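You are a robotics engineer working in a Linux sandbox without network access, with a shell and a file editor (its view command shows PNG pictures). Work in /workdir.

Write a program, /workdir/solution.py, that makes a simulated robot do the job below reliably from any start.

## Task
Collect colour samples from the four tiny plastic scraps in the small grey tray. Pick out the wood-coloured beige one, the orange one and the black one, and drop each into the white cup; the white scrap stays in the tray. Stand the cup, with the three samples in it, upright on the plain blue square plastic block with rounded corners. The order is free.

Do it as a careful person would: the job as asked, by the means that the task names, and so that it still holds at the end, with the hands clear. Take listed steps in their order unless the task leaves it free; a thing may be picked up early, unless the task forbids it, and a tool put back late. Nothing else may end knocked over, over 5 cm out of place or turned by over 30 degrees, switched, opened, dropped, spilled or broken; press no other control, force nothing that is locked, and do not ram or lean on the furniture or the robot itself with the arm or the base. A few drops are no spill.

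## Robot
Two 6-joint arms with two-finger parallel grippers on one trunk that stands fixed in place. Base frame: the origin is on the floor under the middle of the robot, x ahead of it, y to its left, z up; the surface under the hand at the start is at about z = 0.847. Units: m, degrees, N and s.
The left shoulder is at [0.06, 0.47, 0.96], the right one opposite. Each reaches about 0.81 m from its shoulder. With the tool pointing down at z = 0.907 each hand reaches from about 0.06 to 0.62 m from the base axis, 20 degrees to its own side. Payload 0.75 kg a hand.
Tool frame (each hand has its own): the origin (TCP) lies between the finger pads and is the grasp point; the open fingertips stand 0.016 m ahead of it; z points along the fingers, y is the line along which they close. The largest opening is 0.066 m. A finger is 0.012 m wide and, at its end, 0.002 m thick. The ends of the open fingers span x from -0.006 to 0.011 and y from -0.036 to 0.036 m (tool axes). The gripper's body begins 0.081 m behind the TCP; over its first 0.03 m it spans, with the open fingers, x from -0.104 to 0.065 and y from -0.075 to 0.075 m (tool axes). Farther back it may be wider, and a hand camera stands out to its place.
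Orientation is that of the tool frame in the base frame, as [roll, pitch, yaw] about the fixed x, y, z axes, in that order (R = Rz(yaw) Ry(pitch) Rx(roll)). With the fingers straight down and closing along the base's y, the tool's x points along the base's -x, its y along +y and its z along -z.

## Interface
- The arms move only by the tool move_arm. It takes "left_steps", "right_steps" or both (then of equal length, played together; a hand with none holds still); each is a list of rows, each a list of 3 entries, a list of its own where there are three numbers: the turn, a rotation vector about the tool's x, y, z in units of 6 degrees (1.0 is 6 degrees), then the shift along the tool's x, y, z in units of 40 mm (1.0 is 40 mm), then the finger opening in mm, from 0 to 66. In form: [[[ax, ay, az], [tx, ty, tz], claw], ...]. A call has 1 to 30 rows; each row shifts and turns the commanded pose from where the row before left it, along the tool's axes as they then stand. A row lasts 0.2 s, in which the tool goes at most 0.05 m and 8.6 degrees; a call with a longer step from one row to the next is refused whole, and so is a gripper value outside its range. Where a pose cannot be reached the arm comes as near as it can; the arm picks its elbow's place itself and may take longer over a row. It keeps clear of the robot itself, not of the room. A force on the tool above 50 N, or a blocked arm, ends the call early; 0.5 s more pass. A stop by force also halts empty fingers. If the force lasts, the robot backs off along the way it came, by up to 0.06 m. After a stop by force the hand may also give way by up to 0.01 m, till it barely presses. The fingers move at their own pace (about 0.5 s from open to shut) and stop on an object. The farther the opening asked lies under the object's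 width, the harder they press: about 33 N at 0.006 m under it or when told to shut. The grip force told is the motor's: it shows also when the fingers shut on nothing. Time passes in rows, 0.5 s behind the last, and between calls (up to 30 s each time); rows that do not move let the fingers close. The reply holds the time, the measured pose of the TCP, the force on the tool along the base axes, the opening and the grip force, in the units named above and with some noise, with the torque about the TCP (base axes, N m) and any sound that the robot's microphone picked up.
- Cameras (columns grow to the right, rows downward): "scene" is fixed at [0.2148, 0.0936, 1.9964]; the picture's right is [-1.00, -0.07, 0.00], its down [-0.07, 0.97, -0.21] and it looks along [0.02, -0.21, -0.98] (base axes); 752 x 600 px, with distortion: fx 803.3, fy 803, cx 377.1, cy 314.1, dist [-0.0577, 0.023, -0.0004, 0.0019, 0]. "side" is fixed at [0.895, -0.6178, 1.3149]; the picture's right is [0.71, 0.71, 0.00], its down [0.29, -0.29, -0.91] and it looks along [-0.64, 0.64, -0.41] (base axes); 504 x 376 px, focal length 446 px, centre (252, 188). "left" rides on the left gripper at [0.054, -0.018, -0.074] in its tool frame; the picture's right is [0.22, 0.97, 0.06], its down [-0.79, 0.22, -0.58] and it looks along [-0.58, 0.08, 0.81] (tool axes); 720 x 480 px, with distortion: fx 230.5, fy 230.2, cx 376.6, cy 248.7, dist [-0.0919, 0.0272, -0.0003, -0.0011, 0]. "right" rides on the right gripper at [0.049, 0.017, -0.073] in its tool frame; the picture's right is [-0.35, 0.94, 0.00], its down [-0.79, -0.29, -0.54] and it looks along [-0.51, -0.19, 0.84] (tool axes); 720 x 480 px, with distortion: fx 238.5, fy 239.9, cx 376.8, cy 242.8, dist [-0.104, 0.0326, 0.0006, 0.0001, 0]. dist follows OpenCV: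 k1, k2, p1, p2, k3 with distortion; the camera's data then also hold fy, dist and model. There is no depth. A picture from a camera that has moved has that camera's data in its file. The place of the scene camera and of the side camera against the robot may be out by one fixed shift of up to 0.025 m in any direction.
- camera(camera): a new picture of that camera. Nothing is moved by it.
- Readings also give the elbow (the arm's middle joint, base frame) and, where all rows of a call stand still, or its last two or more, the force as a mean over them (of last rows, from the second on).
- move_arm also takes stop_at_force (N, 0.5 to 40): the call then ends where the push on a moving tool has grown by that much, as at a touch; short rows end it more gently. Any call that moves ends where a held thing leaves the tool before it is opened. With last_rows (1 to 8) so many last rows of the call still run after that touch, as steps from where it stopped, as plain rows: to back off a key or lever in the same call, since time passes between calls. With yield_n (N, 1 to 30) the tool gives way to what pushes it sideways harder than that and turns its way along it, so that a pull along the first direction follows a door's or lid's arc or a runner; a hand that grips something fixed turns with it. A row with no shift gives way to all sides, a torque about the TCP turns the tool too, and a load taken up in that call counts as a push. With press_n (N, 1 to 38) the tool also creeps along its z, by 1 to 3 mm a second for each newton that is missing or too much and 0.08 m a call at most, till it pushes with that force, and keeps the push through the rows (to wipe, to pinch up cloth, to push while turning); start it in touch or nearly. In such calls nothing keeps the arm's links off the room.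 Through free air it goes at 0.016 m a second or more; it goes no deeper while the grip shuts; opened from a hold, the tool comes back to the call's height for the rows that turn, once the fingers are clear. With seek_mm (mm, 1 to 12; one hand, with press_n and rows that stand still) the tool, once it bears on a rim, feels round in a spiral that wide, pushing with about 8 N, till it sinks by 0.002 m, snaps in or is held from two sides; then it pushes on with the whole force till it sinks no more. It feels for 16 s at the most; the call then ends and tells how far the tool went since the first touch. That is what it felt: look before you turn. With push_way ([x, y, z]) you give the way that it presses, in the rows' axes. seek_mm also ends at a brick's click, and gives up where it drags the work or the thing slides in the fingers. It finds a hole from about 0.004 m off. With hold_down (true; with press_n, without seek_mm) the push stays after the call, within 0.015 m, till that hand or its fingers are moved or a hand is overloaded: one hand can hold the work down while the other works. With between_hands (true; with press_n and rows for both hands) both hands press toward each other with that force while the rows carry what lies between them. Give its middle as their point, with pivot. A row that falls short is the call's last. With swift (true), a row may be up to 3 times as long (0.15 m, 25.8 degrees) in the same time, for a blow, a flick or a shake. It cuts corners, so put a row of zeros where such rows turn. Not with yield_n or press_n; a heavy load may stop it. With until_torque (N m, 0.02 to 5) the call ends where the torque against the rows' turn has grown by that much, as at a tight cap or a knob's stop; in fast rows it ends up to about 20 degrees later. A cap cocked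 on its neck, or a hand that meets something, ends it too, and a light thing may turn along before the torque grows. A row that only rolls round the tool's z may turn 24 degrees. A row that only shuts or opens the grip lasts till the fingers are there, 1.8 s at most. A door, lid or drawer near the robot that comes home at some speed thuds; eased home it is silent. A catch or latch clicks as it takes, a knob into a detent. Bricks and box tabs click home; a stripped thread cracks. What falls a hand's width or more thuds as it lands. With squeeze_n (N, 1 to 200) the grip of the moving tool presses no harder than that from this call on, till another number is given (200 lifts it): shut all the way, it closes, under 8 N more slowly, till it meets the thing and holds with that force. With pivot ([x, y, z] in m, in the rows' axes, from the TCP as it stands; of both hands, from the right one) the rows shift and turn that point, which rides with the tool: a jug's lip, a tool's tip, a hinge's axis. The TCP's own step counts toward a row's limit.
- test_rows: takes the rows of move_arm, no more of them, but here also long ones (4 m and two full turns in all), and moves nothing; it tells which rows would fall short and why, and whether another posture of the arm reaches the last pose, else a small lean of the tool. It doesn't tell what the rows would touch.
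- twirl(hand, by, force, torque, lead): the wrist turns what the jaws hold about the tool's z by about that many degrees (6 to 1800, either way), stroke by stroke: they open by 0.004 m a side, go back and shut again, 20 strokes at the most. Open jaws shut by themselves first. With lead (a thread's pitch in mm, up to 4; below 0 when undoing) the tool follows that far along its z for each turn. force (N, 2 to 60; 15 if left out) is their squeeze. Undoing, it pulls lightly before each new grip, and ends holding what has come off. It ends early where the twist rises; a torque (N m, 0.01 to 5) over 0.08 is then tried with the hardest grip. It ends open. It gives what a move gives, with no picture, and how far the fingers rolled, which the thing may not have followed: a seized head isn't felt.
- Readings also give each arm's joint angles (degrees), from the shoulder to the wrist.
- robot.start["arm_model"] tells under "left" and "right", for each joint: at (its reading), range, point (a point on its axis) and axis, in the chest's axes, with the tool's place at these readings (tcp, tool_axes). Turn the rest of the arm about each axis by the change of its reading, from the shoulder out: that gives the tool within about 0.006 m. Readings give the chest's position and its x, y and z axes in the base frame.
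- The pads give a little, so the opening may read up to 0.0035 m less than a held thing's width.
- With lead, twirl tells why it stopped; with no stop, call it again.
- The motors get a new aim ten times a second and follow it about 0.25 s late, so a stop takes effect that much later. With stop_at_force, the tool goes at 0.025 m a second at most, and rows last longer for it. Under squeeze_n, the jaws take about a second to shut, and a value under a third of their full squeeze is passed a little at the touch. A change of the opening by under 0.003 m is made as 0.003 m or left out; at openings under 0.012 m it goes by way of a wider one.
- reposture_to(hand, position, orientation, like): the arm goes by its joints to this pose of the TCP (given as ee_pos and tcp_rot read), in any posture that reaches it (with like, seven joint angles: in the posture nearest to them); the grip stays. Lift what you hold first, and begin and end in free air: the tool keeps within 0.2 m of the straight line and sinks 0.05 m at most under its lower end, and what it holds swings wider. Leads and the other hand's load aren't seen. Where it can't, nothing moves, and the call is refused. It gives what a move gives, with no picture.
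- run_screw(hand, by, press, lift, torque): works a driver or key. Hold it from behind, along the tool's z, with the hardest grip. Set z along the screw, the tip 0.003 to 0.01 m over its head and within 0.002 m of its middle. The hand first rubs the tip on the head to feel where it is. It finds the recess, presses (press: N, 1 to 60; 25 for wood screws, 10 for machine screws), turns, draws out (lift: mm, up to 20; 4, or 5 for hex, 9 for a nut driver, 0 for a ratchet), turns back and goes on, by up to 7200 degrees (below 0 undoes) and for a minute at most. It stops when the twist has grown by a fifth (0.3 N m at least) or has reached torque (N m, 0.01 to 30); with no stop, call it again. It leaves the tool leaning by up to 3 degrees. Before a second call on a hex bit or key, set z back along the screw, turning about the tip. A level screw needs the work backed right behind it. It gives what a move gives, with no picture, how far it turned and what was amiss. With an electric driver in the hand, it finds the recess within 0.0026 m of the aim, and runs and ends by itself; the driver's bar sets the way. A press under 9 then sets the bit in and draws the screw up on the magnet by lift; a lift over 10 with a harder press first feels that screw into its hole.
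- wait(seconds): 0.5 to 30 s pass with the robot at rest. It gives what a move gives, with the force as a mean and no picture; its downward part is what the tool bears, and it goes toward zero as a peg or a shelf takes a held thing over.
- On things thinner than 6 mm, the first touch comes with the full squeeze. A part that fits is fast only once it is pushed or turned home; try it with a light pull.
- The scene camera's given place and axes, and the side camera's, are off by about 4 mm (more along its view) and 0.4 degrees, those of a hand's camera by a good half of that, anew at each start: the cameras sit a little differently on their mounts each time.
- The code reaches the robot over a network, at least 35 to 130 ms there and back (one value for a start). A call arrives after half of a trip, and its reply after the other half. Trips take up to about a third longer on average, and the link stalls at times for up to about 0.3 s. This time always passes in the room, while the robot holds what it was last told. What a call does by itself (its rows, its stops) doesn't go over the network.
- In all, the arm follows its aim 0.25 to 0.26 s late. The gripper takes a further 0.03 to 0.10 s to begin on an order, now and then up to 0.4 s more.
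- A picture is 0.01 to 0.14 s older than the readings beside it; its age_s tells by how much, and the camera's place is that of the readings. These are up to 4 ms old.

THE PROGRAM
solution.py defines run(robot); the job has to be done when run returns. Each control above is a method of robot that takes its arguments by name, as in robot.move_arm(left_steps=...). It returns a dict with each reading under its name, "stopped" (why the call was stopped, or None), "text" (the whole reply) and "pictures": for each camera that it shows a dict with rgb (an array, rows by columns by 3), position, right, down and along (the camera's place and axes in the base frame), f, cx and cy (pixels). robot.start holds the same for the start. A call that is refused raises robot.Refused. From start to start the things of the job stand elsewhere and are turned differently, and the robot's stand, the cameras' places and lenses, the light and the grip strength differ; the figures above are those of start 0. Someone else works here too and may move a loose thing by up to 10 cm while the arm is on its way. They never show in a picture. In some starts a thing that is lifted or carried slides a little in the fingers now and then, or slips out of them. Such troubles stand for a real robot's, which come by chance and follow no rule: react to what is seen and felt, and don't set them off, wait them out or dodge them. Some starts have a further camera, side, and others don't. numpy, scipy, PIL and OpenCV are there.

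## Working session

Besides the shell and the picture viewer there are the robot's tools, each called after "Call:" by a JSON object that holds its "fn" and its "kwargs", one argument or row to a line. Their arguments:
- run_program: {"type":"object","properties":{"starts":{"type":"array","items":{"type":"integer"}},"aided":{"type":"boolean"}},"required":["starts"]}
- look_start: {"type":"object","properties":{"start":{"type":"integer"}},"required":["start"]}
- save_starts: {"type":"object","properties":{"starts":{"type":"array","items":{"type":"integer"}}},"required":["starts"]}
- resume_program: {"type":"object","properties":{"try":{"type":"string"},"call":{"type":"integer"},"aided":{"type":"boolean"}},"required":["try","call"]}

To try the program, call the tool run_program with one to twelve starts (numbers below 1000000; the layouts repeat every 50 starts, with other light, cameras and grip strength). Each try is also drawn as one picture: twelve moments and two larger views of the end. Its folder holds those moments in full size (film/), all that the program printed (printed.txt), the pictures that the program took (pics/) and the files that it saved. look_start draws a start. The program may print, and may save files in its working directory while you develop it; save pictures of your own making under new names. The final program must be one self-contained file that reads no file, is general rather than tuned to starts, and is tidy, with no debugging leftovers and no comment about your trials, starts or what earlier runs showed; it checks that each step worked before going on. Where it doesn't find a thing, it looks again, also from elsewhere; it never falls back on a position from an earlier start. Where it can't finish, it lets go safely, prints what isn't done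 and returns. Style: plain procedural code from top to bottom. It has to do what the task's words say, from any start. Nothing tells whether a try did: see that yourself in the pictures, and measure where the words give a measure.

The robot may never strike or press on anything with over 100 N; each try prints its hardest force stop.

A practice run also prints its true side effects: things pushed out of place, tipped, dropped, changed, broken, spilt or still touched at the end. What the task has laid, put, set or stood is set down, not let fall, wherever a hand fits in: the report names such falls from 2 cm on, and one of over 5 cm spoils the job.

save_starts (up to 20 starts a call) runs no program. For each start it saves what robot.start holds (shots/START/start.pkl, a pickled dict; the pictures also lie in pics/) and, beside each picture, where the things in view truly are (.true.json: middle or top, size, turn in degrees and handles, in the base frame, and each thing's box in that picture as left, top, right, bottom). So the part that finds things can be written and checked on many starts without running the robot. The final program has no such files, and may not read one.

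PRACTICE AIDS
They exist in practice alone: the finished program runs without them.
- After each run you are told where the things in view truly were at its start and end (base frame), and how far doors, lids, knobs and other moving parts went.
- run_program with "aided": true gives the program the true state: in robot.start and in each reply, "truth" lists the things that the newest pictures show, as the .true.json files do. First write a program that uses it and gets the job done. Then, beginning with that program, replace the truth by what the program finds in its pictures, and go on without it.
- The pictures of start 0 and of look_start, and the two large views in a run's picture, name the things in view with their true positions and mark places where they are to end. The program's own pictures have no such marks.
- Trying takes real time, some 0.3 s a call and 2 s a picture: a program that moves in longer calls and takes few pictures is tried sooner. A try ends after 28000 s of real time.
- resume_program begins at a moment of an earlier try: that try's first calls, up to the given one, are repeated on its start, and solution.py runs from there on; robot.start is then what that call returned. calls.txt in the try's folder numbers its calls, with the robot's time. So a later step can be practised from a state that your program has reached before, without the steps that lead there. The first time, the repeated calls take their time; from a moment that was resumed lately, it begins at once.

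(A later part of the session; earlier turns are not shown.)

```bash
cd /workdir && cat src/d_things* src/e_belief* src/f_scraps*
```

```text
# ---------------------------------------------------------------- tray, cup and block

# A size is half the length, half the width and the height. The radii of the corners and of
# the top edge (lip) are shares of the half width; taper is the foot's width over the top's.
SHAPES = {
    "tray": {"size": (0.070, 0.045, 0.045), "corner": 0.215, "lip": 0.029, "taper": 1.0,
             "contrast": (0, 1, 0.3)},
    "cup": {"size": (0.0385, 0.0385, 0.075), "corner": 1.0, "lip": 0.043, "taper": 0.8,
            "contrast": (0.6, 1, 0)},
    "block": {"size": (0.055, 0.055, 0.030), "corner": 0.23, "lip": 0.04, "taper": 1.0,
              "contrast": (0, 0.6, 0)},
}
FLOOR = 0.004       # thickness of the tray's and the cup's floor
CUP_FLOOR = 0.74    # radius of the cup's floor over that of its rim


def ring(kind, size):
    """Points and outward normals round a thing's top, in its own frame."""
    radius = SHAPES[kind]["corner"] * size[1]
    core = np.array(size[:2]) - radius
    signs = np.array([[1, 1], [-1, 1], [-1, -1], [1, -1], [1, 1]])
    bent, straight = (16, 0) if kind == "cup" else (3, 14)
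    points, normals = [], []
    for k in range(4):
        angles = np.pi / 2 * (k + np.r_[(np.arange(bent) + 0.5) / bent, np.ones(straight)])
        share = np.r_[np.zeros(bent), (np.arange(straight) + 0.5) / max(straight, 1)][:, None]
        normals.append(np.stack([np.cos(angles), np.sin(angles)], -1))
        points.append(core * (signs[k] + share * (signs[k + 1] - signs[k])) + radius * normals[-1])
    return np.vstack(points), np.vstack(normals)


def to_room(thing, points):
    return points @ turn(UP * thing["yaw"]).T + thing["foot"]


def to_thing(thing, points):
    return (points - thing["foot"]) @ turn(UP * thing["yaw"])


def raised(points, height):
    return np.concatenate([points, np.full(points.shape[:-1] + (1,), height)], -1)


def outline(thing, eye):
    """The edges of a thing that show from an eye given in its own frame."""
    kind, shape = thing["kind"], SHAPES[thing["kind"]]
    flat, normals = ring(kind, thing["size"])
    usual, height = ring(kind, shape["size"])[0], shape["size"][2]
    outward = raised(normals, 0.0)
    flare = (1 - shape["taper"]) * (eye[2] / height - 1)
    facing = ((eye[:2] - usual * (1 + flare)) * normals).sum(1) / max(eye[2] - height, 0.01)
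    wall_shows = facing > 0
    lip = shape["lip"] * thing["size"][1]
    rim = raised(flat - lip * normals, thing["size"][2] - lip)
    across = unit(np.cross(np.cross(UP, outward), eye - rim))
    at_rim, at_foot = ((1, 0.2, 0), (0.5, -0.5, 0)) if thing["on block"] else (shape["contrast"], (0, 0.8, 0.2))
    parts = [(rim + lip * across, across, at_rim, ~wall_shows),
             (raised(flat * shape["taper"], 0.001), outward, at_foot, wall_shows)]
    if kind != "block":
        parts += [(rim + lip * across, across, (1, 0.3, 0), wall_shows),
                  (rim - lip * across, across, (-1, 0, 0), (facing > -0.15) | (kind == "tray"))]
    if kind == "cup":
        sight = usual * CUP_FLOOR + (eye[:2] - usual * CUP_FLOOR) * height / max(eye[2], height)
        parts.append((raised(flat * CUP_FLOOR, FLOOR), outward, (-1, 0, 0),
                      np.linalg.norm(sight, axis=1) < 0.85 * shape["size"][0]))
    points = np.vstack([points[shows] for points, _, _, shows in parts])
    beyond = points + 1e-3 * np.vstack([way[shows] for _, way, _, shows in parts])
    contrast = np.vstack([np.tile(contrast, (shows.sum(), 1)) for _, _, contrast, shows in parts])
    return to_room(thing, points), to_room(thing, beyond), contrast


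# ---------------------------------------------------------------- where things are

# One Kalman filter holds the bench's height, each thing's place, turn and size, and how far
# each camera truly is from its reading (a shift and a turn; for a hand, about its TCP).
SLOTS = {name: np.arange(1 + 6 * k, 7 + 6 * k)
         for k, name in enumerate(("scene", "left", "right", "tray", "cup", "block"))}
WORK_AREA = (np.array([0.18, -0.66]), np.array([0.74, 0.56]))
WAYS = np.stack([np.cos(np.arange(24) * np.pi / 12), np.sin(np.arange(24) * np.pi / 12)], -1)


def first_belief():
    mean, cov = np.zeros(37), np.zeros((37, 37))
    mean[0], cov[0, 0] = 0.85, 0.007 ** 2
    hand = [0.005, 0.005, 0.003] + [0.045] * 3
    spreads = {"scene": [0.011] * 3 + [0.006] * 3, "left": hand, "right": hand,
               "tray": [1, 1, 3, 0.004, 0.003, 0.0023],
               "cup": [1, 1, 1e-3, 1e-5, 1e-5, 3e-4],
               "block": [1, 1, 3, 1e-4, 1e-4, 0.0013]}
    for name, slot in SLOTS.items():
        cov[slot, slot] = np.square(spreads[name])
    for kind, shape in SHAPES.items():
        slot = SLOTS[kind]
        mean[slot] = np.r_[0.4, 0, 0, shape["size"]]
        if kind != "tray":
            cov[np.ix_(slot[3:], slot[3:])] += 0.05 ** 2 * np.outer(shape["size"], shape["size"])
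    return mean, cov


def thing_from(job, kind, mean):
    values, block = mean[SLOTS[kind]], job["mean"][SLOTS["block"]]
    on_block = kind == "cup" and "block" in job["seen"] and np.linalg.norm(values[:2] - block[:2]) < block[3] + 0.01
    return {"kind": kind, "foot": np.r_[values[:2], mean[0] + on_block * block[5]], "yaw": values[2],
            "size": values[3:], "on block": on_block}


def known(job, kind):
    return thing_from(job, kind, job["mean"])


def top_of(thing):
    return thing["foot"] + UP * thing["size"][2]


def corrected(view, mean):
    error = mean[SLOTS[view["name"]]]
    return shifted(view, error[:3], error[3:], view["pivot"])


def plan_view(view, low, high, height, step):
    """A level grid of points, the picture's tones there, and where the picture shows them."""
    grid = np.stack(np.meshgrid(np.arange(low[0], high[0], step), np.arange(low[1], high[1], step),
                                indexing="ij"), -1)
    pixels = project(view, raised(grid, height))
    return grid, sample(view["tone"], pixels), sample(view["free"], pixels) > 0.999


def edge_maps(view, thing, low, high, height, step):
    """For 24 outward directions, how near each point of a level grid is to a fitting edge."""
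    grid, tone, shown = plan_view(view, low, high, height, step)
    kind = thing["kind"]
    shade = {"tray": 0.15, "cup": 0.6, "block": 0.0}[kind] * tone[..., 0] - (not thing["on block"]) * tone[..., 1]
    slope = np.stack(np.gradient(shade), -1) * ndimage.binary_erosion(shown)[..., None]
    size = np.linalg.norm(slope, axis=-1)
    maps = []
    for way in WAYS:
        match = np.maximum(-slope @ way / (size + 1e-6), 0) ** 6
        edge = np.float32(match * size / (size + (0.3 if kind == "block" else 0.1)))
        maps.append(cv2.blur(cv2.dilate(edge, np.ones((5, 5))), (3, 3)))
    return grid, np.array(maps)


def likely_places(view, thing, low, high, count):
    """Places and turns at which the picture has edges like those of a thing's silhouette."""
    step = 0.0025
    grid, edges = edge_maps(view, thing, low, high, top_of(thing)[2], step)
    if thing["kind"] != "cup":
        wall_shows = np.moveaxis((view["eye"][:2] - grid) @ WAYS.T, -1, 0) > 0
        edges = np.where(wall_shows, edge_maps(view, thing, low, high, thing["foot"][2], step)[1], edges)
    rows, columns = grid.shape[:2]
    edges = np.pad(edges, ((0, 0), (48, 48), (48, 48)))
    flat, normals = ring(thing["kind"], thing["size"])
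    yaws = np.radians(np.arange(0, {"tray": 180, "cup": 1, "block": 90}[thing["kind"]], 7.5))
    scores = np.zeros((len(yaws), rows, columns), np.float32)
    for score, yaw in zip(scores, yaws):
        cells = np.int32(np.round(flat @ turn(UP * yaw)[:2, :2].T / step)) + 48
        ways = np.int32(np.round((np.arctan2(normals[:, 1], normals[:, 0]) + yaw) * 12 / np.pi)) % 24
        for (i, j), way in zip(cells, ways):
            score += edges[way, i:i + rows, j:j + columns]
    places = []
    for _ in range(count):
        k, i, j = np.unravel_index(scores.argmax(), scores.shape)
        places.append(np.r_[grid[i, j], yaws[k]])
        scores[:, max(i - 5, 0):i + 6, max(j - 5, 0):j + 6] = 0
    return places


def colours(view, thing):
    """The tone of a thing's top, and of its rim, against the tone around it."""
    flat = ring(thing["kind"], thing["size"])[0]
    tones = []
    for scales in ((0.3, 0.5, 0.7), (0.96,), (1.3, 1.6, 1.9)):
        pixels = project(view, to_room(thing, raised(np.vstack([flat * s for s in scales]), thing["size"][2])))
        shown = sample(view["free"], pixels) > 0.999
        tones.append(np.median(sample(view["tone"], pixels)[shown], 0) if shown.any() else np.zeros(3))
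    return tones[0] - tones[2], tones[1] - tones[2]


def has_its_colour(view, thing):
    top, rim = colours(view, thing)
    if thing["kind"] == "block":
        return top[1] < -0.35 and top[2] < 0.25
    if thing["kind"] == "cup":
        return rim[0] > 0.05 and (rim[1] < 0 or thing["on block"])
    return top[0] < 0.25 and rim[1] < 0 and top[2] < 0.2


def fit_thing(job, view, kind, guess, freedom):
    """Fit a thing that may have moved by about so much; gives the belief that would follow."""
    slot = SLOTS[kind]
    used = np.r_[0, SLOTS[view["name"]], slot]
    cov = job["cov"].copy()
    cov[slot[:3], slot[:3]] += np.square([freedom, freedom, 0 if kind == "cup" else 10 * freedom])
    information = np.linalg.inv(cov[np.ix_(used, used)])

    def unpack(values):
        mean = job["mean"].copy()
        mean[used] = values
        return corrected(view, mean), thing_from(job, kind, mean)

    def model(values, like):
        (seen, thing), (seen_like, thing_like) = unpack(values), unpack(like)
        return (seen,) + outline(thing, to_thing(thing_like, seen_like["eye"]))

    reaches = (18, 12, 8, 6, 4, 3, 2) if view["name"] in ("left", "right") else (8, 6, 4, 3, 2, 2)
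    values, total, match, visible = fit_edges(model, guess[used], job["mean"][used], information, reaches)
    change = values - job["mean"][used]
    gain = cov[:, used] @ information
    rival = {"tray": "block", "block": "tray"}.get(kind)
    taken = rival in job["seen"] and np.linalg.norm(values[7:9] - job["mean"][SLOTS[rival][:2]]) < 0.06
    plausible = (change @ information @ change < 30 and visible > (0.35 if freedom > 0.01 else 0.15)
                 and not taken and has_its_colour(*unpack(values)))
    return {"mean": job["mean"] + gain @ change,
            "cov": cov - gain @ (cov[np.ix_(used, used)] - np.linalg.inv(total)) @ gain.T,
            "dbg": (match, visible, change @ information @ change, *np.concatenate(colours(*unpack(values)))),  #DEV
            "score": (match - 0.3 * (1 - visible)) * plausible}


def free_beside(view, thing):
    """The part of a view that is still free with a thing in it."""
    flat = ring(thing["kind"], thing["size"] + 0.003)[0]
    hull = np.vstack([raised(flat, thing["size"][2]), raised(flat * SHAPES[thing["kind"]]["taper"], 0)])
    pixels = np.int32(np.clip(project(view, to_room(thing, hull)), -2000, 2000))
    return cv2.fillConvexPoly(view["free"].copy(), cv2.convexHull(pixels), 0)


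def locate(job, view, kind):
    """Find a thing in a view, where it was or anywhere else, and update the belief."""
    slot = SLOTS[kind]
    if kind == "block" and view["cup"]:
        view = dict(view, free=free_beside(corrected(view, job["mean"]), view["cup"]))
    fits = [fit_thing(job, view, kind, job["mean"], 0.0007)] if kind in job["seen"] else []
    if not fits or fits[0]["score"] < 0.75:
        low, high = WORK_AREA
        if view["name"] in ("left", "right"):
            low, high = view["eye"][:2] - 0.28, view["eye"][:2] + 0.28
        period = np.pi if kind == "tray" else np.pi / 2
        thing = dict(known(job, kind), **{"foot": UP * job["mean"][0], "on block": False})
        places = likely_places(corrected(view, job["mean"]), thing, low, high, 4)
        if kind == "cup" and "block" in job["seen"]:
            top = top_of(known(job, "block"))
            thing.update({"foot": top, "on block": True})
            places += likely_places(corrected(view, job["mean"]), thing, top[:2] - 0.06, top[:2] + 0.06, 1)
        loose = []
        for place in places:
            guess = job["mean"].copy()
            place[2] -= period * np.round((place[2] - guess[slot[2]]) / period)
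            guess[slot[:3]] = place
            loose.append(fit_thing(job, view, kind, guess, 0.1))
        moved = max(loose, key=lambda fit: fit["score"])
        job["dbg"] = loose  #DEV
        fits += [fit_thing(job, view, kind, moved["mean"], 0.0007), dict(moved, score=moved["score"] - 0.06)]
    best = max(fits, key=lambda fit: fit["score"])
    dev_located(job, view, kind, fits, best)  #DEV
    unmoved = kind in job["seen"] and np.abs(best["mean"] - job["mean"])[slot[:2]].max() < 0.005
    if best["score"] < (0.42 if unmoved else 0.5 if kind == "cup" else 0.6):
        return False
    job["mean"], job["cov"] = best["mean"], (best["cov"] + best["cov"].T) / 2
    job["seen"].add(kind)
    return True


# ---------------------------------------------------------------- scraps

WALL = 0.003
SCRAP_RADIUS = 0.008
SCRAP_HEIGHT = 0.012
SMALLEST_SCRAP = 28     # square millimetres


def edge_distance(thing, flat):
    """How far points, in a thing's own frame, lie outside the outline of its top."""
    radius = SHAPES[thing["kind"]]["corner"] * thing["size"][1]
    over = np.abs(flat[..., :2]) - (thing["size"][:2] - radius)
    return np.linalg.norm(np.maximum(over, 0), axis=-1) + np.minimum(over.max(-1), 0) - radius


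def room_inside(holder, points):
    """How far points, in the frame of the tray or the cup, lie inside its wall."""
    narrowing = (1 - SHAPES[holder["kind"]]["taper"]) * holder["size"][0] / holder["size"][2]
    return narrowing * np.minimum(points[..., 2] - holder["size"][2], 0) - WALL - edge_distance(holder, points)


def running_median(image, shown, rows, columns):
    """The median of the shown cells at the given offsets from each cell."""
    pad = max(np.abs(rows).max(), np.abs(columns).max())
    padded = np.pad(np.where(shown, image, np.inf), pad, constant_values=np.inf)
    stack = np.sort([padded[pad + i:pad + i + image.shape[0], pad + j:pad + j + image.shape[1]]
                     for i in rows for j in columns], axis=0)
    middle = np.take_along_axis(stack, np.isfinite(stack).sum(0)[None] // 2, 0)[0]
    return np.where(shown, middle, image)


def standing_out(image, shown):
    """By how much each cell lies above and below its surroundings; long bands don't count."""
    wide, long = np.arange(-15, 16, 3), np.arange(-28, 29, 2)
    grounds = [running_median(image, shown, *offsets) for offsets in ((wide, wide), (long, [0]), ([0], long))]
    return image - np.max(grounds, 0), np.min(grounds, 0) - image


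def ramp(values, low, high):
    return np.clip((values - low) / (high - low), 0, 1)


def hollows(image, shown):
    """How deep each cell lies in a hollow of about a scrap's size that is closed all round."""
    padded = np.pad(np.where(shown, image, -99), 12, constant_values=-99)
    lines = (np.ones((1, 23)), np.ones((23, 1)), np.eye(17), np.eye(17)[::-1])
    return np.min([ndimage.grey_closing(padded, footprint=line) for line in lines], 0)[12:-12, 12:-12] - image


def likeness(colour, tone, shown):
    """How much each cell looks like a part of the scrap of a colour, from 0 to 1."""
    if colour in ("orange", "beige"):
        return ramp(standing_out(tone[..., 1], shown)[0], *((0.45, 0.7) if colour == "orange" else (0.1, 0.25)))
    light, dark = standing_out(tone[..., 0], shown)
    if colour == "white":
        return ramp(light, 0.04, 0.14) * ramp(ndimage.white_tophat(tone[..., 0], 13), 0.15, 0.3)
    return ramp(dark, 0.15, 0.4) * ramp(hollows(tone[..., 0], shown), 0.2, 0.45)


def find_scraps(view, holder):
    """The scraps that show in the tray or the cup, by colour, in its own frame."""
    axes = [np.arange(-half, half, 0.001) for half in holder["size"][:2]]
    middle = FLOOR + SCRAP_HEIGHT / 2
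    grid = raised(np.stack(np.meshgrid(*axes, indexing="ij"), -1), middle)
    pixels = project(view, to_room(holder, grid))
    sight = to_thing(holder, view["eye"]) - grid
    at_rim = grid + sight * (holder["size"][2] - middle) / sight[..., 2:]
    room = room_inside(holder, grid)
    shown = (sample(view["free"], pixels) > 0.999) & (room > -0.002) & (room_inside(holder, at_rim) > 0.001)
    tone, found, unclaimed = sample(view["tone"], pixels), {}, shown.copy()
    for colour in ("orange", "beige", "white", "black"):
        sign = likeness(colour, tone, shown) * unclaimed
        centre = grid.reshape(-1, 3)[(ndimage.gaussian_filter(sign, 5, mode="constant") * (room > 0.004)).argmax()]
        for _ in range(3):
            weight = sign * (np.linalg.norm(grid - centre, axis=-1) < 0.012) + 1e-9
            centre = np.tensordot(weight, grid, 2) / weight.sum()
        found[colour] = {"at": centre, "area": weight.sum()}
        if weight.sum() > SMALLEST_SCRAP:
            hull = cv2.convexHull(cv2.findNonZero(np.uint8(weight > weight.max() / 3)))
            covered = cv2.fillConvexPoly(np.zeros(shown.shape, np.uint8), hull, 1)
            covered = ndimage.distance_transform_edt(1 - covered) < 3.2
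            tone[covered, 1] = np.median(tone[shown, 1])
            unclaimed &= ~covered
    return found
```

```bash
cd /workdir && cat src/g_motion* src/h_look* src/i_plan*
```

```text
# ---------------------------------------------------------------- moving the arms

# A pose is the place of the fingertips, the hand's yaw, and its lean along x and y (radians).
HANDS = ("left", "right")
WRIST = np.array([0.0, 0.0, -0.2])      # in the tool frame
ARM_LENGTH = 0.606
REACH = 0.589
WRIST_BEND = np.radians(120)
LEAD_RANGE = ([-0.009, -0.009, -0.013, -0.02, -0.02, -0.02], [0.009, 0.009, 0.025, 0.02, 0.02, 0.02])


def axes_of(pose):
    lean = pose[..., [5, 4, 4]] * [1, -1, 0]
    return turn(lean) @ turn(pose[..., 3:4] * UP) * [-1, 1, -1]


def pose_of(tcp, axes, near_yaw):
    lean = unit(axes[:2, 2]) * np.arccos(np.clip(-axes[2, 2], -1, 1))
    level = turn([-lean[1], lean[0], 0]) @ axes
    yaw = np.arctan2(-level[1, 0], -level[0, 0])
    return np.r_[tcp + axes @ TIP, yaw + 2 * np.pi * np.round((near_yaw - yaw) / (2 * np.pi)), lean]


def on_hand(pose, points):
    """Points of the tool frame in the room."""
    return pose[..., None, :3] + (points - TIP) @ np.swapaxes(axes_of(pose), -1, -2)


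def moved_by(pose, shift):
    return pose + np.concatenate([shift, np.zeros_like(shift)], -1)


def way_back(pose):
    """The way back along the fingers, for each metre of height."""
    way = axes_of(pose)[..., 2]
    return way / way[..., 2:]


def drawn_back(pose, rise):
    return moved_by(pose, way_back(pose) * rise)


def overreach(arm, pose):
    """By about how far poses lie beyond the arm's reach; below zero within it."""
    axes = axes_of(pose)
    wrist = pose[..., :3] + axes @ (WRIST - TIP) - arm["shoulder"]
    length = np.linalg.norm(wrist, axis=-1, keepdims=True)
    slope = np.arcsin(wrist[..., 2:] / length) - np.arccos(np.minimum(length / ARM_LENGTH, 1))
    forearm = np.concatenate([unit(wrist[..., :2]) * np.cos(slope), np.sin(slope)], -1)
    bend = np.arccos(np.clip((forearm * axes[..., 2]).sum(-1), -1, 1))
    return np.maximum(length[..., 0] - REACH, 0.2 * (bend - WRIST_BEND))


def outward(arm, point):
    return unit(point[:2] - arm["shoulder"][:2])


def heading(arm, point):
    return np.arctan2(*outward(arm, point)[::-1])


def within_reach(arm, pose):
    """The pose, leaning away from the shoulder as far as the arm needs."""
    leaning = pose + np.radians(np.arange(70))[:, None] * np.r_[0, 0, 0, 0, outward(arm, pose)]
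    return leaning[np.maximum(overreach(arm, leaning), 0).argmin()]


def take_readings(job, reply):
    for hand in HANDS:
        job[hand].update(tcp=np.array(reply[hand + "_ee_pos"], float), width=reply[hand + "_gripper_width"],
                         axes=Rotation.from_euler("xyz", reply[hand + "_tcp_rot"], degrees=True).as_matrix())


def read_pose(arm):
    return pose_of(arm["tcp"], arm["axes"], arm["aim"][3])


def true_pose(job, arm):
    error = job["mean"][SLOTS[arm["name"]]]
    return pose_of(arm["tcp"] + error[:3], turn(error[3:]) @ arm["axes"], arm["aim"][3])


def row_between(start, end, opening):
    axes = axes_of(start)
    rotvec = Rotation.from_matrix(axes.T @ axes_of(end)).as_rotvec()
    shift = (end[:3] - axes_of(end) @ TIP - start[:3]) @ axes + TIP
    return [(np.degrees(rotvec) / 6).tolist(), (shift / 0.04).tolist(), float(1000 * opening)]


def drive(job, arm, aims, step=0.03, **options):
    """Lead the arm's commanded pose through some poses, and check that it still has its load."""
    path = [arm["aim"]]
    for aim in aims:
        change = aim - path[-1]
        swing = abs(change[3]) + np.linalg.norm(change[4:])
        count = int(max(np.linalg.norm(change[:3]) / step, swing / np.radians(7.5))) + 1
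        path.extend(np.linspace(path[-1], aim, count + 1)[1:])
    for first in range(0, len(path) - 1, 30):
        part = path[first:first + 31]
        rows = [row_between(start, end, arm["opening"]) for start, end in zip(part, part[1:])]
        reply = job["robot"].move_arm(**{arm["name"] + "_steps": rows}, **options)
        take_readings(job, reply)
        arm["aim"] = part[-1]
        if reply["stopped"]:
            reached = min(part, key=lambda pose: np.abs(axes_of(pose) - arm["axes"]).sum())
            arm["aim"] = pose_of(arm["tcp"], arm["axes"], reached[3])
        dev_moved(job, arm, reply)  #DEV
        if arm["load"] and arm["width"] < 0.0012:
            load, arm["load"] = arm["load"], None
            raise Setback(f"the {load} is not in the fingers")
        require(not reply["stopped"], f"the {arm['name']} arm was stopped: {reply['stopped']}")


def grip(job, arm, load, force, sink=0.0):
    """Shut the fingers, sinking as asked and by as much as a sagging arm creeps up meanwhile."""
    sink += 0.15 * max(arm["aim"][2] - read_pose(arm)[2], 0)
    arm.update(opening=0, load=load)
    lower = moved_by(arm["aim"], -UP * sink)
    drive(job, arm, [lower, lower], squeeze_n=force)
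    arm["taken at"] = true_pose(job, arm)


def release(job, arm, opening):
    """Open the fingers; ease them off again if they bear against something."""
    arm.update(opening=opening, load=None)
    drive(job, arm, [arm["aim"]])
    if arm["width"] < opening - 0.0025:
        arm["opening"] = max(arm["width"] - 0.008, 0)
        drive(job, arm, [arm["aim"]])


def go_through(job, arm, poses):
    """Move through poses in the room, allowing for the error of the arm's readings."""
    error = read_pose(arm) - true_pose(job, arm)
    drive(job, arm, [within_reach(arm, pose + error) for pose in poses], 0.02 if arm["load"] else 0.03)


def ease_to(job, arm, pose, slack, way=UP):
    """Come down to a pose by halves, making up for how far the soft arm trails; gives the miss."""
    for _ in range(8):
        height = true_pose(job, arm)[2] - pose[2]
        goal = moved_by(pose, way * height / 2) if height > 2 * slack + 0.004 else pose
        lead = arm["aim"] - read_pose(arm)
        drive(job, arm, [goal + read_pose(arm) - true_pose(job, arm) + np.clip(lead, *LEAD_RANGE)], 0.008)
        miss = true_pose(job, arm)[:3] - pose[:3]
        dev_say("   ease miss", miss * 1e3)  #DEV
        blocked = lead[2] < LEAD_RANGE[0][2]
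        if blocked or (miss[2] < slack and np.linalg.norm(miss[:2]) < slack + 0.0015):
            break
    return miss


def at_height(pose, height):
    return np.r_[pose[:2], max(pose[2], height), pose[3:]]


def travel_height(job):
    return top_of(known(job, "cup"))[2] + 0.05


def travel(job, arm, pose):
    """Go up, across above everything on the bench, and down to a pose."""
    park(job, job["left" if arm is job["right"] else "right"])
    arm["parked"] = False
    height = travel_height(job)
    go_through(job, arm, [at_height(true_pose(job, arm), height), at_height(pose, height), pose])


def park(job, arm):
    """Fold an arm in front of the trunk, clear of the bench and of the scene camera's view."""
    if not arm["parked"]:
        place = arm["shoulder"] + [0.02, -0.25 * np.sign(arm["shoulder"][1]), 0.11]
        go_through(job, arm, [at_height(true_pose(job, arm), travel_height(job)),
                              np.r_[place, heading(arm, place), 0, 0]])
        arm["parked"] = True


def park_arms(job):
    for hand in HANDS:
        park(job, job[hand])


# ---------------------------------------------------------------- looking

def start_job(robot):
    mean, cov = first_belief()
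    job = {"robot": robot, "mean": mean, "cov": cov, "seen": set(), "random": np.random.default_rng(0),
           "in tray": {}, "in cup": {}, "dropped": 0, "tries": dict.fromkeys(SAMPLES, 0)}
    job.update({hand: {"name": hand, "parked": False, "load": None} for hand in HANDS})
    take_readings(job, robot.start)
    for hand in HANDS:
        arm, view = job[hand], make_view(robot.start["pictures"][hand])
        arm["shoulder"] = np.add(robot.start["chest position"], robot.start["arm_model"][hand]["point"][1])
        arm["aim"], arm["opening"] = pose_of(arm["tcp"], arm["axes"], 0), 0.02
        arm["camera"] = dict(view, eye=(view["eye"] - arm["tcp"]) @ arm["axes"], axes=view["axes"] @ arm["axes"])
        arm["mount"] = find_camera_mount(arm["camera"], arm["width"], np.zeros(6),
                                         np.diag(np.repeat([0.002, 0.004], 3) ** -2))[0]
    return job


def hanging_foot(job, arm):
    """Where the foot of the cup in a hand is."""
    pose = true_pose(job, arm)
    return pose[:3] + axes_of(pose) @ arm["hang"]


def look(job, camera):
    view = dict(make_view(job["robot"].camera(camera=camera)["pictures"][camera]), name=camera)
    view["cup"] = known(job, "cup") if "cup" in job["seen"] else None
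    for hand in HANDS:
        if job[hand]["load"] == "cup":
            view["cup"]["foot"] = hanging_foot(job, job[hand])
    if camera == "scene":
        return dict(view, pivot=view["eye"])
    arm, slot = job[camera], SLOTS[camera]
    arm["axes"] = view["axes"].T @ arm["camera"]["axes"]
    arm["tcp"] = view["eye"] - arm["axes"] @ arm["camera"]["eye"]
    job["cov"][slot, slot] += np.repeat([0.0012, 0.012], 3) ** 2
    view = dict(view, eye=arm["camera"]["eye"], axes=arm["camera"]["axes"])
    view = shifted(view, arm["mount"][:3], arm["mount"][3:], view["eye"])
    mask_fingers(view, arm["width"])
    return dict(view, eye=arm["tcp"] + arm["axes"] @ view["eye"], axes=view["axes"] @ arm["axes"].T,
                pivot=arm["tcp"])


# ---------------------------------------------------------------- choosing poses

PINCH_DEPTH = 0.022     # of the fingertips below the rim of the cup
BODY = np.array([[x, y, -0.081] for x in np.linspace(-0.104, 0.065, 7) for y in np.linspace(-0.075, 0.075, 7)
                 if abs(x) < 0.05 or abs(y) < 0.06])


def finger_points(opening):
    back = np.r_[0, 0.008, np.arange(0.016, 0.07, 0.005)]
    return np.vstack([finger_edge(back, side, opening, a, b) for side in (-1, 1) for a in (0, 1) for b in (0, 1)])


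def clearance(thing, points, inside=False):
    """The least gap between each set of points and a thing, which they are outside or inside of."""
    points = to_thing(thing, points)
    beside = room_inside(thing, points) if inside else edge_distance(thing, points)
    return np.maximum(beside, points[..., 2] - thing["size"][2]).min(-1)


def shortfall(gap, wanted):
    return np.maximum(wanted - gap, 0) * 1000


def awkwardness(job, arm, poses):
    """A cost for poses at the end of a joint's range, or with the gripper's body near anything."""
    body = on_hand(poses, BODY)
    gap = np.minimum(clearance(known(job, "cup"), body), body[..., 2].min(-1) - job["mean"][0] - 0.045)
    twist = np.abs(poses[:, 3] - heading(arm, poses[0]))
    error = read_pose(arm) - true_pose(job, arm)
    return (shortfall(gap, 0.015) + 3 * shortfall(-overreach(arm, poses + error), 0)
            + 0.3 * twist + shortfall(-twist, -2.6))


def best_choice(job, cost, low, high):
    """The values between two bounds that cost least, by a random search that closes in."""
    low, high = np.array(low, float), np.array(high, float)
    trials = job["random"].uniform(low, high, (1500, len(low)))
    for spread, keep in ((0.12, 40), (0.07, 25), (0.04, 10), (0.02, 5), (0.01, 3)):
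        best = trials[np.argsort(cost(trials))[:keep]]
        near = best[np.arange(400) % keep] + job["random"].normal(0, spread, (400, len(low))) * (high - low)
        trials = np.vstack([best, np.clip(near, low, high)])
    costs = cost(trials)
    return trials[costs.argmin()], costs.min()


def leaning_poses(place, values):
    """Poses from yaw, pitch, roll and a shift from a place along and across the hand."""
    yaw, pitch, roll, along, across = values.T[:5, :, None]
    ahead, aside = np.hstack([np.cos(yaw), np.sin(yaw)]), np.hstack([-np.sin(yaw), np.cos(yaw)])
    return np.hstack([raised(place[:2] + along * ahead + across * aside, place[2]), yaw,
                      pitch * ahead + roll * aside])


def plan_look(job, arm, points, aside):
    """A pose from which the hand's camera looks straight down on some points, past the fingers."""
    centre, camera, now = points.mean(0), arm["camera"], true_pose(job, arm)

    def poses_of(values):
        return moved_by(leaning_poses(np.r_[centre[:2], travel_height(job) - 0.01], values), values[:, 5:] * UP)

    def cost(values):
        poses = poses_of(values)
        seen = (points - poses[:, None, :3]) @ axes_of(poses) + TIP
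        pixels, sight = project(camera, seen), seen - camera["eye"]
        margin = np.minimum(pixels, 2 * camera["centre"] - pixels).min((1, 2))
        past_fingers = (sight[..., 0] / np.maximum(sight[..., 2], 0.01)).min(1) + 0.45
        eye = on_hand(poses, camera["eye"][None])[:, 0] - centre - [0, aside, 0]
        return (np.clip(25 - margin, 0, 200) / 5 + np.clip(-30 * past_fingers, 0, 30) + 30 * eye[:, 2]
                + 60 * (eye[:, :2] ** 2).sum(1) / eye[:, 2] ** 2 + 4 * (values[:, 1:3] ** 2).sum(1)
                + 0.3 * np.abs(values[:, 0] - now[3]) + awkwardness(job, arm, poses))

    ahead = heading(arm, centre)
    values, total = best_choice(job, cost, [ahead - 2.6, -0.8, -0.6, -0.1, -0.1, 0],
                                [ahead + 2.6, 0.8, 0.6, 0.1, 0.1, 0.06])
    dev_say("  look", arm["name"], values * [57, 57, 57, 1e3, 1e3, 1e3], round(total, 1))  #DEV
    return {"arm": arm, "hover": poses_of(values[None])[0], "cost": total / 4}


def plan_pick(job, arm, scrap, others):
    """The pose and opening with which an arm best gets its fingers round a scrap, and their cost."""
    tray, place, shut = known(job, "tray"), scrap - UP * SCRAP_HEIGHT / 2, finger_points(0.001)
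    in_tray = edge_distance(tray, to_thing(tray, scrap)) < 0
    leeway = 0.006 if in_tray else 0.010

    def poses_of(values):
        poses = leaning_poses(place, values)
        rise = 0.0005 + np.abs(values[:, 2]) * values[:, 5] / 2 + np.abs(values[:, 1]) * 0.003
        return moved_by(poses, np.column_stack([0.003 * poses[:, 4:], rise]))

    def cost(values):
        yaw, pitch, roll, along, across, opening = values.T
        poses = poses_of(values)
        fingers = on_hand(poses, shut + np.sign(shut) * [0, 0.5, 0] * opening[:, None, None])
        room = np.min([clearance(tray, fingers, in_tray), clearance(known(job, "cup"), fingers) - 0.004,
                       clearance(known(job, "block"), fingers + UP * 0.005)], 0)
        total = shortfall(room, 0.005) ** 2 * 0.3
        for other in others:
            gap = np.maximum(np.linalg.norm(fingers[..., :2] - other[:2], axis=-1) - SCRAP_RADIUS,
                             fingers[..., 2] - other[2] - SCRAP_HEIGHT / 2).min(-1)
            total += shortfall(gap, 0.004) ** 2 * 0.25
        play = opening / 2 * np.cos(roll) - SCRAP_RADIUS - np.abs(across) - 0.003 * np.abs(roll)
        total += 18 * np.maximum(1 - play / leeway, 0) ** 2 + 12 * pitch ** 2 + 90 * roll ** 2 + (along / 0.0016) ** 2
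        return total + np.maximum(awkwardness(job, arm, poses), awkwardness(job, arm, drawn_back(poses, 0.04)))

    ahead = heading(arm, place)
    values, total = best_choice(job, cost, [ahead - 2.6, -0.7, -0.35, -0.005, -0.004, 0.02],
                                [ahead + 2.6, 0.7, 0.35, 0.005, 0.004, 0.019 + 2 * leeway])
    dev_say("  plan", arm["name"], values * [57, 57, 57, 1e3, 1e3, 1e3], round(total, 1))  #DEV
    return {"arm": arm, "pose": poses_of(values[None])[0], "opening": values[5], "cost": total}


def lower_finger(poses):
    """The direction in which the lower finger moves as the hand opens."""
    closing = axes_of(poses)[..., 1]
    return -closing * np.sign(closing[..., 2:])


def plan_freeing(job, arm, scrap):
    """A pose with the shut fingertips on a scrap, the lower one away from the walls, and its cost."""
    tray, top, fingers = known(job, "tray"), scrap + UP * SCRAP_HEIGHT / 2, finger_points(0)

    def cost(values):
        poses = leaning_poses(top, values)
        room = clearance(tray, on_hand(poses, fingers), inside=True)
        room_after = -edge_distance(tray, to_thing(tray, top + 0.02 * lower_finger(poses))) - WALL - SCRAP_RADIUS
        return (0.3 * shortfall(room, 0.004) ** 2 + 0.1 * shortfall(room_after, 0.007) ** 2
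                + 15 * (values[:, 1:3] ** 2).sum(1) + shortfall(np.abs(values[:, 2]), 0.2)
                + ((values[:, 3:] / 0.0012) ** 2).sum(1)
                + np.maximum(awkwardness(job, arm, poses), awkwardness(job, arm, drawn_back(poses, 0.04))))

    ahead = heading(arm, top)
    values, total = best_choice(job, cost, [ahead - 2.6, -0.7, -0.6, -0.003, -0.003],
                                [ahead + 2.6, 0.7, 0.6, 0.003, 0.003])
    dev_say("  free", arm["name"], values * [57, 57, 57, 1e3, 1e3], round(total, 1))  #DEV
    return {"arm": arm, "pose": leaning_poses(top, values[None])[0], "cost": total}


def plan_drop(job, arm, opening):
    """The pose that takes the fingertips deepest into the cup, and its cost."""
    cup, fingers = known(job, "cup"), finger_points(opening)

    def poses_of(values):
        return moved_by(leaning_poses(top_of(cup), values), values[:, 5:] * UP)

    def cost(values):
        poses = poses_of(values)
        room = clearance(cup, on_hand(poses, fingers), inside=True)
        aside = np.linalg.norm(values[:, 3:5], axis=1)
        return (3 * shortfall(room, 0.009) + shortfall(-aside, -0.010) + 500 * (values[:, 5] + 0.04)
                + np.maximum(awkwardness(job, arm, poses), awkwardness(job, arm, drawn_back(poses, 0.03))))

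    ahead = heading(arm, cup["foot"])
    values, total = best_choice(job, cost, [ahead - 1.2, -0.2, -0.5, -0.012, -0.012, -0.04],
                                [ahead + 1.2, 1.0, 0.5, 0.012, 0.012, 0.01])
    dev_say("  drop", arm["name"], values * [57, 57, 57, 1e3, 1e3, 1e3], round(total, 1))  #DEV
    pose = poses_of(values[None])[0]
    return {"arm": arm, "pose": pose, "hover": at_height(pose, top_of(cup)[2] + 0.04), "cost": total}


def pinch_poses(cup, top, values):
    """Poses with the fingers astride the wall of a cup, from yaw, pitch and the side it hangs on."""
    yaw, pitch, side = values[:, 0], values[:, 1], np.where(values[:, 2] < 0, -1, 1)
    slope = (1 - SHAPES["cup"]["taper"]) * cup["size"][0] / cup["size"][2]
    radius = cup["size"][0] - WALL / 2 - slope * PINCH_DEPTH
    return leaning_poses(top - UP * PINCH_DEPTH,
                         np.stack([yaw, pitch, -side * slope, 0.006 * np.sin(pitch), side * radius], -1))


def pinch_pose(cup, pinch, rise):
    return pinch_poses(cup, top_of(cup) + UP * rise, pinch[None])[0]


def plan_carry(job, arm, target, pinch=None):
    """Yaw, pitch and side of the pinch, the yaw for standing the cup on a target, and their cost."""
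    cup = known(job, "cup")

    def cost(values):
        take = pinch_poses(cup, top_of(cup), values)
        leave = pinch_poses(cup, target + UP * cup["size"][2], values[:, [3, 1, 2]])
        high = [moved_by(poses, (travel_height(job) - poses[:, 2:3]) * UP)
                for poses in (take, (take + leave) / 2, leave)]
        return (np.max([awkwardness(job, arm, poses) for poses in [take] + high], 0)
                + 15 * values[:, 1] ** 2 + np.abs(values[:, 3] - values[:, 0] - turning))

    ahead = heading(arm, cup["foot"])
    turning = heading(arm, target) - ahead
    low, high = ([ahead - 2, -0.1, -1], [ahead + 2, 0.9, 1]) if pinch is None else (pinch, pinch)
    values, total = best_choice(job, cost, [*low, ahead + turning - 2], [*high, ahead + turning + 2])
    dev_say("  carry", arm["name"], values * [57, 57, 1, 57], round(total, 1))  #DEV
    return {"arm": arm, "pinch": values[:3], "hover": pinch_pose(cup, values, PINCH_DEPTH + 0.04),
            "end": pinch_pose(dict(cup, foot=target), values[[3, 1, 2]], 0), "cost": total}


def feasible(plan, kind):
    require(plan["cost"] < 45, f"the {kind} is out of reach")
    return plan
```

```bash
cd /workdir && cat src/j_find* src/k_run*
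```

```text
# ---------------------------------------------------------------- finding things

def nearest_arm(job, point):
    return min((job[hand] for hand in HANDS), key=lambda arm: np.linalg.norm(point - arm["shoulder"]))


def loaded_arm(job):
    return next((job[hand] for hand in HANDS if job[hand]["load"]), None)


def cheapest(plans):
    """The plan that costs least, with a little preference for the arm that is already out."""
    return min(plans, key=lambda plan: plan["cost"] + plan.get("later", 0) + 1.5 * plan["arm"]["parked"])


def look_towards(job, arm, point, short, height):
    """A picture with the hand some way short of a point on the bench."""
    distance = min(np.linalg.norm(point[:2] - arm["shoulder"][:2]) - short, 0.62)
    place = arm["shoulder"][:2] + distance * outward(arm, point)
    pose = np.r_[place, job["mean"][0] + height, heading(arm, point), 0, 0]
    travel(job, arm, at_height(pose, travel_height(job)))
    return look(job, arm["name"])


def search(job, kind):
    """Look for a thing with the scene camera, and with the hands' cameras from several places."""
    last = known(job, kind)["foot"]
    spots = [np.array([x, y, last[2]]) for x in (0.38, 0.52) for y in np.linspace(-0.42, 0.3, 4)]
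    for spot in [last] + sorted(spots, key=lambda spot: np.linalg.norm(spot - last)):
        park_arms(job)
        if locate(job, look(job, "scene"), kind):
            return
        if locate(job, look_towards(job, nearest_arm(job, spot), spot, 0.04, 0.19), kind):
            return
    raise Setback(f"the {kind} is not to be seen standing anywhere")


def survey(job):
    """Find everything anew. Gives the scene, with the tray and the cup masked."""
    park_arms(job)
    view = look(job, "scene")
    for kind in ("block", "cup", "tray"):
        if not locate(job, view, kind):
            search(job, kind)
    for kind in ("cup", "tray"):
        view["free"] = free_beside(corrected(view, job["mean"]), known(job, kind))
    return view


def first_look(job):
    job["first scene"] = survey(job)
    foot = known(job, "tray")["foot"]
    locate(job, look_towards(job, nearest_arm(job, foot), foot, 0.07, 0.13), "tray")


def close_in(job, kind, make_plan):
    """Go to where a plan wants to look at a thing; plan again if the thing has been moved.

    Gives the plan, the picture, and how far the thing is from where the plan took it to be.
    """
    for _ in range(4):
        before, plan = known(job, kind)["foot"], make_plan()
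        travel(job, plan["arm"], plan["hover"])
        view = look(job, plan["arm"]["name"])
        if not locate(job, view, kind):
            search(job, kind)
        elif np.linalg.norm(known(job, kind)["foot"] - before) < 0.015:
            return dict(plan, view=view, origin=before)
    raise Setback(f"the {kind} does not show from close by")


def confirm(job, arm, kind):
    """Check with the hand's camera that a thing is still where it was."""
    before = known(job, kind)["foot"]
    require(locate(job, look(job, arm["name"]), kind), f"the {kind} does not show under the hand")
    require(np.linalg.norm(known(job, kind)["foot"] - before) < 0.006, f"the {kind} has moved")


def rim_of(thing):
    return to_room(thing, raised(ring(thing["kind"], thing["size"])[0][::2], thing["size"][2]))


def scraps_in(job, kind, aside=0.0):
    """Look down into the tray or the cup; gives the places of the scraps in it by colour."""
    def make_plan():
        return cheapest(plan_look(job, job[hand], rim_of(known(job, kind)), aside) for hand in HANDS)

    view = close_in(job, kind, make_plan)["view"]
    found = find_scraps(corrected(view, job["mean"]), known(job, kind))
    dev_scraps(job, view, found, kind)  #DEV
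    job["in " + kind] = {colour: to_room(known(job, kind), scrap["at"]) for colour, scrap in found.items()
                         if scrap["area"] > SMALLEST_SCRAP}
    return job["in " + kind]


def new_spots(before, view, height):
    """A level grid, and how much a spot of a scrap's size stands out at each cell as new."""
    view = dict(view, tone=view["tone"] - before["tone"], free=view["free"] * before["free"])
    grid, change, shown = plan_view(view, *WORK_AREA, height, 0.002)
    change = np.linalg.norm(change - np.median(change[shown], 0), axis=-1) * shown
    around = np.float32(np.abs(np.hypot(*np.mgrid[-17:18, -17:18]) - 13) < 4)
    nearby = cv2.filter2D(change, -1, around) / np.maximum(cv2.filter2D(np.float32(shown), -1, around), 1)
    return grid, ndimage.gaussian_filter(change, 1.2) - 3 * nearby


def find_stray(job):
    """Where a scrap has come to lie on the bench or the block, if the scene camera shows one."""
    view = corrected(survey(job), job["mean"])
    block, height = known(job, "block"), job["mean"][0] + SCRAP_HEIGHT / 2
    grid, spots = new_spots(job["first scene"], view, height)
    route = np.linspace(known(job, "tray")["foot"][:2], known(job, "cup")["foot"][:2], 10)
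    spots /= 1 + (np.linalg.norm(grid[..., None, :] - route, axis=-1).min(-1) / 0.2) ** 4
    best = np.unravel_index(spots.argmax(), spots.shape)
    dev_say("   stray", grid[best] * 1e3, round(spots[best], 2))  #DEV
    if spots[best] < 0.13:
        return None
    place = np.r_[grid[best], height]
    higher = place + (view["eye"] - place) * block["size"][2] / (view["eye"] - place)[2]
    return higher if edge_distance(block, to_thing(block, higher)) < 0 else place


# ---------------------------------------------------------------- collecting the samples

def reach_into_tray(job, arm, pose):
    """Bring the fingertips down to a pose in the tray, steering by the tray's rim."""
    tray = known(job, "tray")
    spot, start = to_thing(tray, pose[:3]), top_of(tray)[2] + 0.03 - pose[2]
    travel(job, arm, drawn_back(pose, start))
    for rise, slack in ((start - 0.022, 0.005), (0.018, 0.005), (0, 0.0015)):
        found = locate(job, look(job, arm["name"]), "tray")
        shift = to_room(known(job, "tray"), spot) - pose[:3]
        require(found or rise < 0.02, "the tray does not show under the hand")
        require(np.linalg.norm(shift) < 0.02 and abs(known(job, "tray")["yaw"] - tray["yaw"]) < 0.1,
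                "the tray has moved")
        miss = ease_to(job, arm, drawn_back(moved_by(pose, shift), rise), slack, way_back(pose))
    require(np.linalg.norm(miss) < 0.007, "the fingers did not get down into the tray")


def free_scrap(job, scrap):
    """Draw a scrap out of a corner: one finger drags it while the other holds the tray back."""
    plan = cheapest(plan_freeing(job, job[hand], scrap) for hand in HANDS)
    arm, pose = plan["arm"], plan["pose"]
    arm["opening"] = 0
    reach_into_tray(job, arm, pose)
    way = lower_finger(pose)
    for spread in (0, 0.007, 0.007, 0.007, 0.007):
        arm["opening"] += spread
        above = true_pose(job, arm)[2] + way[2] * arm["opening"] / 2 - pose[2]
        shift = np.r_[way[:2] * spread / 2, -np.clip(above + 0.001, -0.001, 0.003)]
        drive(job, arm, [moved_by(arm["aim"], shift)])


def lift_scrap(job, plan, name):
    arm = plan["arm"]
    grip(job, arm, name, 12, -lower_finger(plan["pose"])[2] * (plan["opening"] / 2 - SCRAP_RADIUS))
    go_through(job, arm, [moved_by(arm["taken at"], UP * 0.03), moved_by(drawn_back(arm["taken at"], 0.045), UP * 0.03)])
    return arm


def samples_in_tray(job):
    """The colours still to be fetched that show in the tray; looks again from the sides if need be."""
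    for aside in (0, 0.035, -0.035):
        scraps = scraps_in(job, "tray", aside)
        wanted = [colour for colour in SAMPLES
                  if colour in scraps and (colour not in job["in cup"] or "white" in scraps)]
        if wanted or (job["dropped"] >= len(SAMPLES) and "white" in scraps):
            break
    return wanted


def take_from_tray(job):
    """Lift the sample that is easiest to get at; gives the arm, or None if there is none left."""
    for may_free in (True, False):
        plans = []
        for colour in samples_in_tray(job):
            others = dict(job["in tray"])
            scrap = others.pop(colour)
            plans += [dict(plan_pick(job, job[hand], scrap, others.values()), colour=colour) for hand in HANDS]
        if not plans:
            return None
        dropping = {hand: plan_drop(job, job[hand], 0.024)["cost"] for hand in HANDS}
        plan = cheapest(dict(plan, later=0.4 * dropping[plan["arm"]["name"]] + 8 * job["tries"][plan["colour"]])
                        for plan in plans)
        dev_say("  chose", plan["colour"], plan["arm"]["name"], round(plan["cost"], 1))  #DEV
        if not may_free or plan["cost"] < 30 / (1 + job["tries"][plan["colour"]]):
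            break
        free_scrap(job, job["in tray"][plan["colour"]])
    job["tries"][plan["colour"]] += 1
    plan["arm"]["opening"] = plan["opening"]
    reach_into_tray(job, plan["arm"], plan["pose"])
    return lift_scrap(job, plan, plan["colour"] + " scrap")


def take_stray(job):
    """Lift a sample that has fallen beside the tray; gives the arm, or None if there is none."""
    place = find_stray(job)
    if place is None:
        return None
    patch = {"kind": "tray", "foot": place - UP * (FLOOR + SCRAP_HEIGHT / 2), "yaw": 0,
             "size": np.array([0.03, 0.03, SCRAP_HEIGHT])}
    arm = cheapest(dict(plan_pick(job, job[hand], place, []), later=0.4 * plan_drop(job, job[hand], 0.024)["cost"])
                   for hand in HANDS)["arm"]
    travel(job, arm, plan_look(job, arm, rim_of(patch), 0)["hover"])
    view = look(job, arm["name"])
    locate(job, view, min(SHAPES, key=lambda kind: np.linalg.norm(known(job, kind)["foot"] - place)))
    near = [scrap for scrap in find_scraps(corrected(view, job["mean"]), patch).values()
            if scrap["area"] > SMALLEST_SCRAP / 2 and np.linalg.norm(scrap["at"][:2]) < 0.015]
    dev_say("   patch", [(round(s["area"]), s["at"] * 1e3) for s in near])  #DEV
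    if near:
        place = to_room(patch, max(near, key=lambda scrap: scrap["area"])["at"])
    plan = plan_pick(job, arm, place, [])
    arm["opening"] = plan["opening"]
    travel(job, arm, drawn_back(plan["pose"], 0.1))
    miss = ease_to(job, arm, plan["pose"], 0.0015, way_back(plan["pose"]))
    require(np.linalg.norm(miss) < 0.007, "the fingers did not get down to the stray scrap")
    return lift_scrap(job, plan, "stray scrap")


def drop_in_cup(job, arm):
    opening = arm["width"] + 0.009
    plan = close_in(job, "cup", lambda: feasible(plan_drop(job, arm, opening), "cup"))
    pose = moved_by(plan["pose"], known(job, "cup")["foot"] - plan["origin"])
    ease_to(job, arm, at_height(pose, top_of(known(job, "cup"))[2] + 0.014), 0.008)
    confirm(job, arm, "cup")
    miss = ease_to(job, arm, moved_by(plan["pose"], known(job, "cup")["foot"] - plan["origin"]), 0.004)
    require(np.linalg.norm(miss[:2]) < 0.012, "the fingers did not get into the cup")
    release(job, arm, opening)
    job["dropped"] += 1


def missing_samples(job):
    return [colour for colour in SAMPLES if colour not in job["in cup"]]


def collect_samples(job):
    while True:
        arm = loaded_arm(job) or take_from_tray(job)
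        if not arm and (missing_samples(job) or job["dropped"] < len(SAMPLES)):
            arm = take_stray(job)
        if not arm:
            return
        drop_in_cup(job, arm)
        scraps_in(job, "cup")
        require(len(missing_samples(job)) <= max(len(SAMPLES) - job["dropped"], 0), "a sample does not show in the cup")


# ---------------------------------------------------------------- standing the cup on the block

def take_cup(job, target):
    """Pinch the cup's wall so that it can be stood on a target; gives the arm."""
    plan = close_in(job, "cup", lambda: feasible(cheapest(plan_carry(job, job[hand], target) for hand in HANDS), "cup"))
    arm = plan["arm"]
    arm.update(opening=0.024, pinch=plan["pinch"])
    ease_to(job, arm, pinch_pose(known(job, "cup"), plan["pinch"], PINCH_DEPTH + 0.012), 0.005)
    confirm(job, arm, "cup")
    pose = pinch_pose(known(job, "cup"), plan["pinch"], 0)
    miss = ease_to(job, arm, pose, 0.003)
    require(np.linalg.norm(miss[:2]) < 0.008 and miss[2] < 0.008, "the fingers did not get astride the cup's wall")
    grip(job, arm, "cup", 15)
    arm["hang"] = (known(job, "cup")["foot"] - np.r_[pose[:2], arm["taken at"][2]]) @ axes_of(arm["taken at"])
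    return arm


def set_down(job, arm, pose):
    """Lower the hand's load from above a pose until it stands, and let go."""
    ease_to(job, arm, moved_by(pose, UP * 0.012), 0.005)
    ease_to(job, arm, moved_by(pose, UP * -0.002), 0.002)
    if arm["load"] == "cup":
        slot = SLOTS["cup"][:2]
        job["mean"][slot] = hanging_foot(job, arm)[:2]
        job["cov"][slot, slot] += 0.006 ** 2
    release(job, arm, arm["width"] + 0.016)


def carry_to_block(job, arm):
    for _ in range(3):
        target = top_of(known(job, "block"))
        pose = feasible(plan_carry(job, arm, target, arm["pinch"]), "block")["end"]
        travel(job, arm, at_height(pose, travel_height(job)))
        require(any(locate(job, look(job, camera), "block") for camera in (arm["name"], "scene")),
                "the block does not show under the cup")
        if np.linalg.norm(top_of(known(job, "block")) - target) < 0.015:
            return set_down(job, arm, np.r_[top_of(known(job, "block")) - axes_of(pose) @ arm["hang"], pose[3:]])
    raise Setback("the block keeps moving")


def cup_is_on_block(job):
    return np.linalg.norm((known(job, "cup")["foot"] - known(job, "block")["foot"])[:2]) < 0.018


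def stand_cup(job):
    if not cup_is_on_block(job):
        target = top_of(known(job, "block"))
        arm = cheapest(plan_carry(job, job[hand], target) for hand in HANDS)["arm"]
        if not locate(job, look_towards(job, arm, target, 0.03, 0.13), "block"):
            search(job, "block")
        carry_to_block(job, take_cup(job, top_of(known(job, "block"))))
    scraps_in(job, "cup")
    require(cup_is_on_block(job), "the cup is not on the middle of the block")


# ---------------------------------------------------------------- the job

def put_back(job, arm):
    travel(job, arm, at_height(arm["taken at"], travel_height(job)))
    set_down(job, arm, arm["taken at"])


def clear_hands(job):
    if loaded_arm(job):
        put_back(job, loaded_arm(job))
    park_arms(job)


def attempt(job, step, count):
    """Do a step; after a setback, look at everything anew and do it again."""
    for tries in range(count):
        try:
            if tries and step is not clear_hands:
                if loaded_arm(job) and loaded_arm(job)["load"] == "cup":
                    put_back(job, loaded_arm(job))
                survey(job)
            step(job)
            return True
        except (Setback, job["robot"].Refused) as trouble:
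            print("Setback:", trouble)
            dev_say("SETBACK", trouble)  #DEV
            for hand in HANDS: job[hand]["parked"] or look(job, hand)  #DEV
    return False


def run(robot):
    job = start_job(robot)
    stood = False
    if attempt(job, first_look, 2):
        for _ in range(2):
            attempt(job, collect_samples, 7)
            stood = attempt(job, stand_cup, 4)
            if not missing_samples(job):
                break
    clear = attempt(job, clear_hands, 3)
    undone = [f"the {colour} scrap is not seen in the cup" for colour in missing_samples(job)]
    undone += ["the white scrap is not seen in the tray"] * ("white" not in job["in tray"])
    undone += ["the cup does not stand on the block"] * (not stood) + ["the hands are not clear"] * (not clear)
    print("Not done: " + "; ".join(undone) if undone else "Done.")
```

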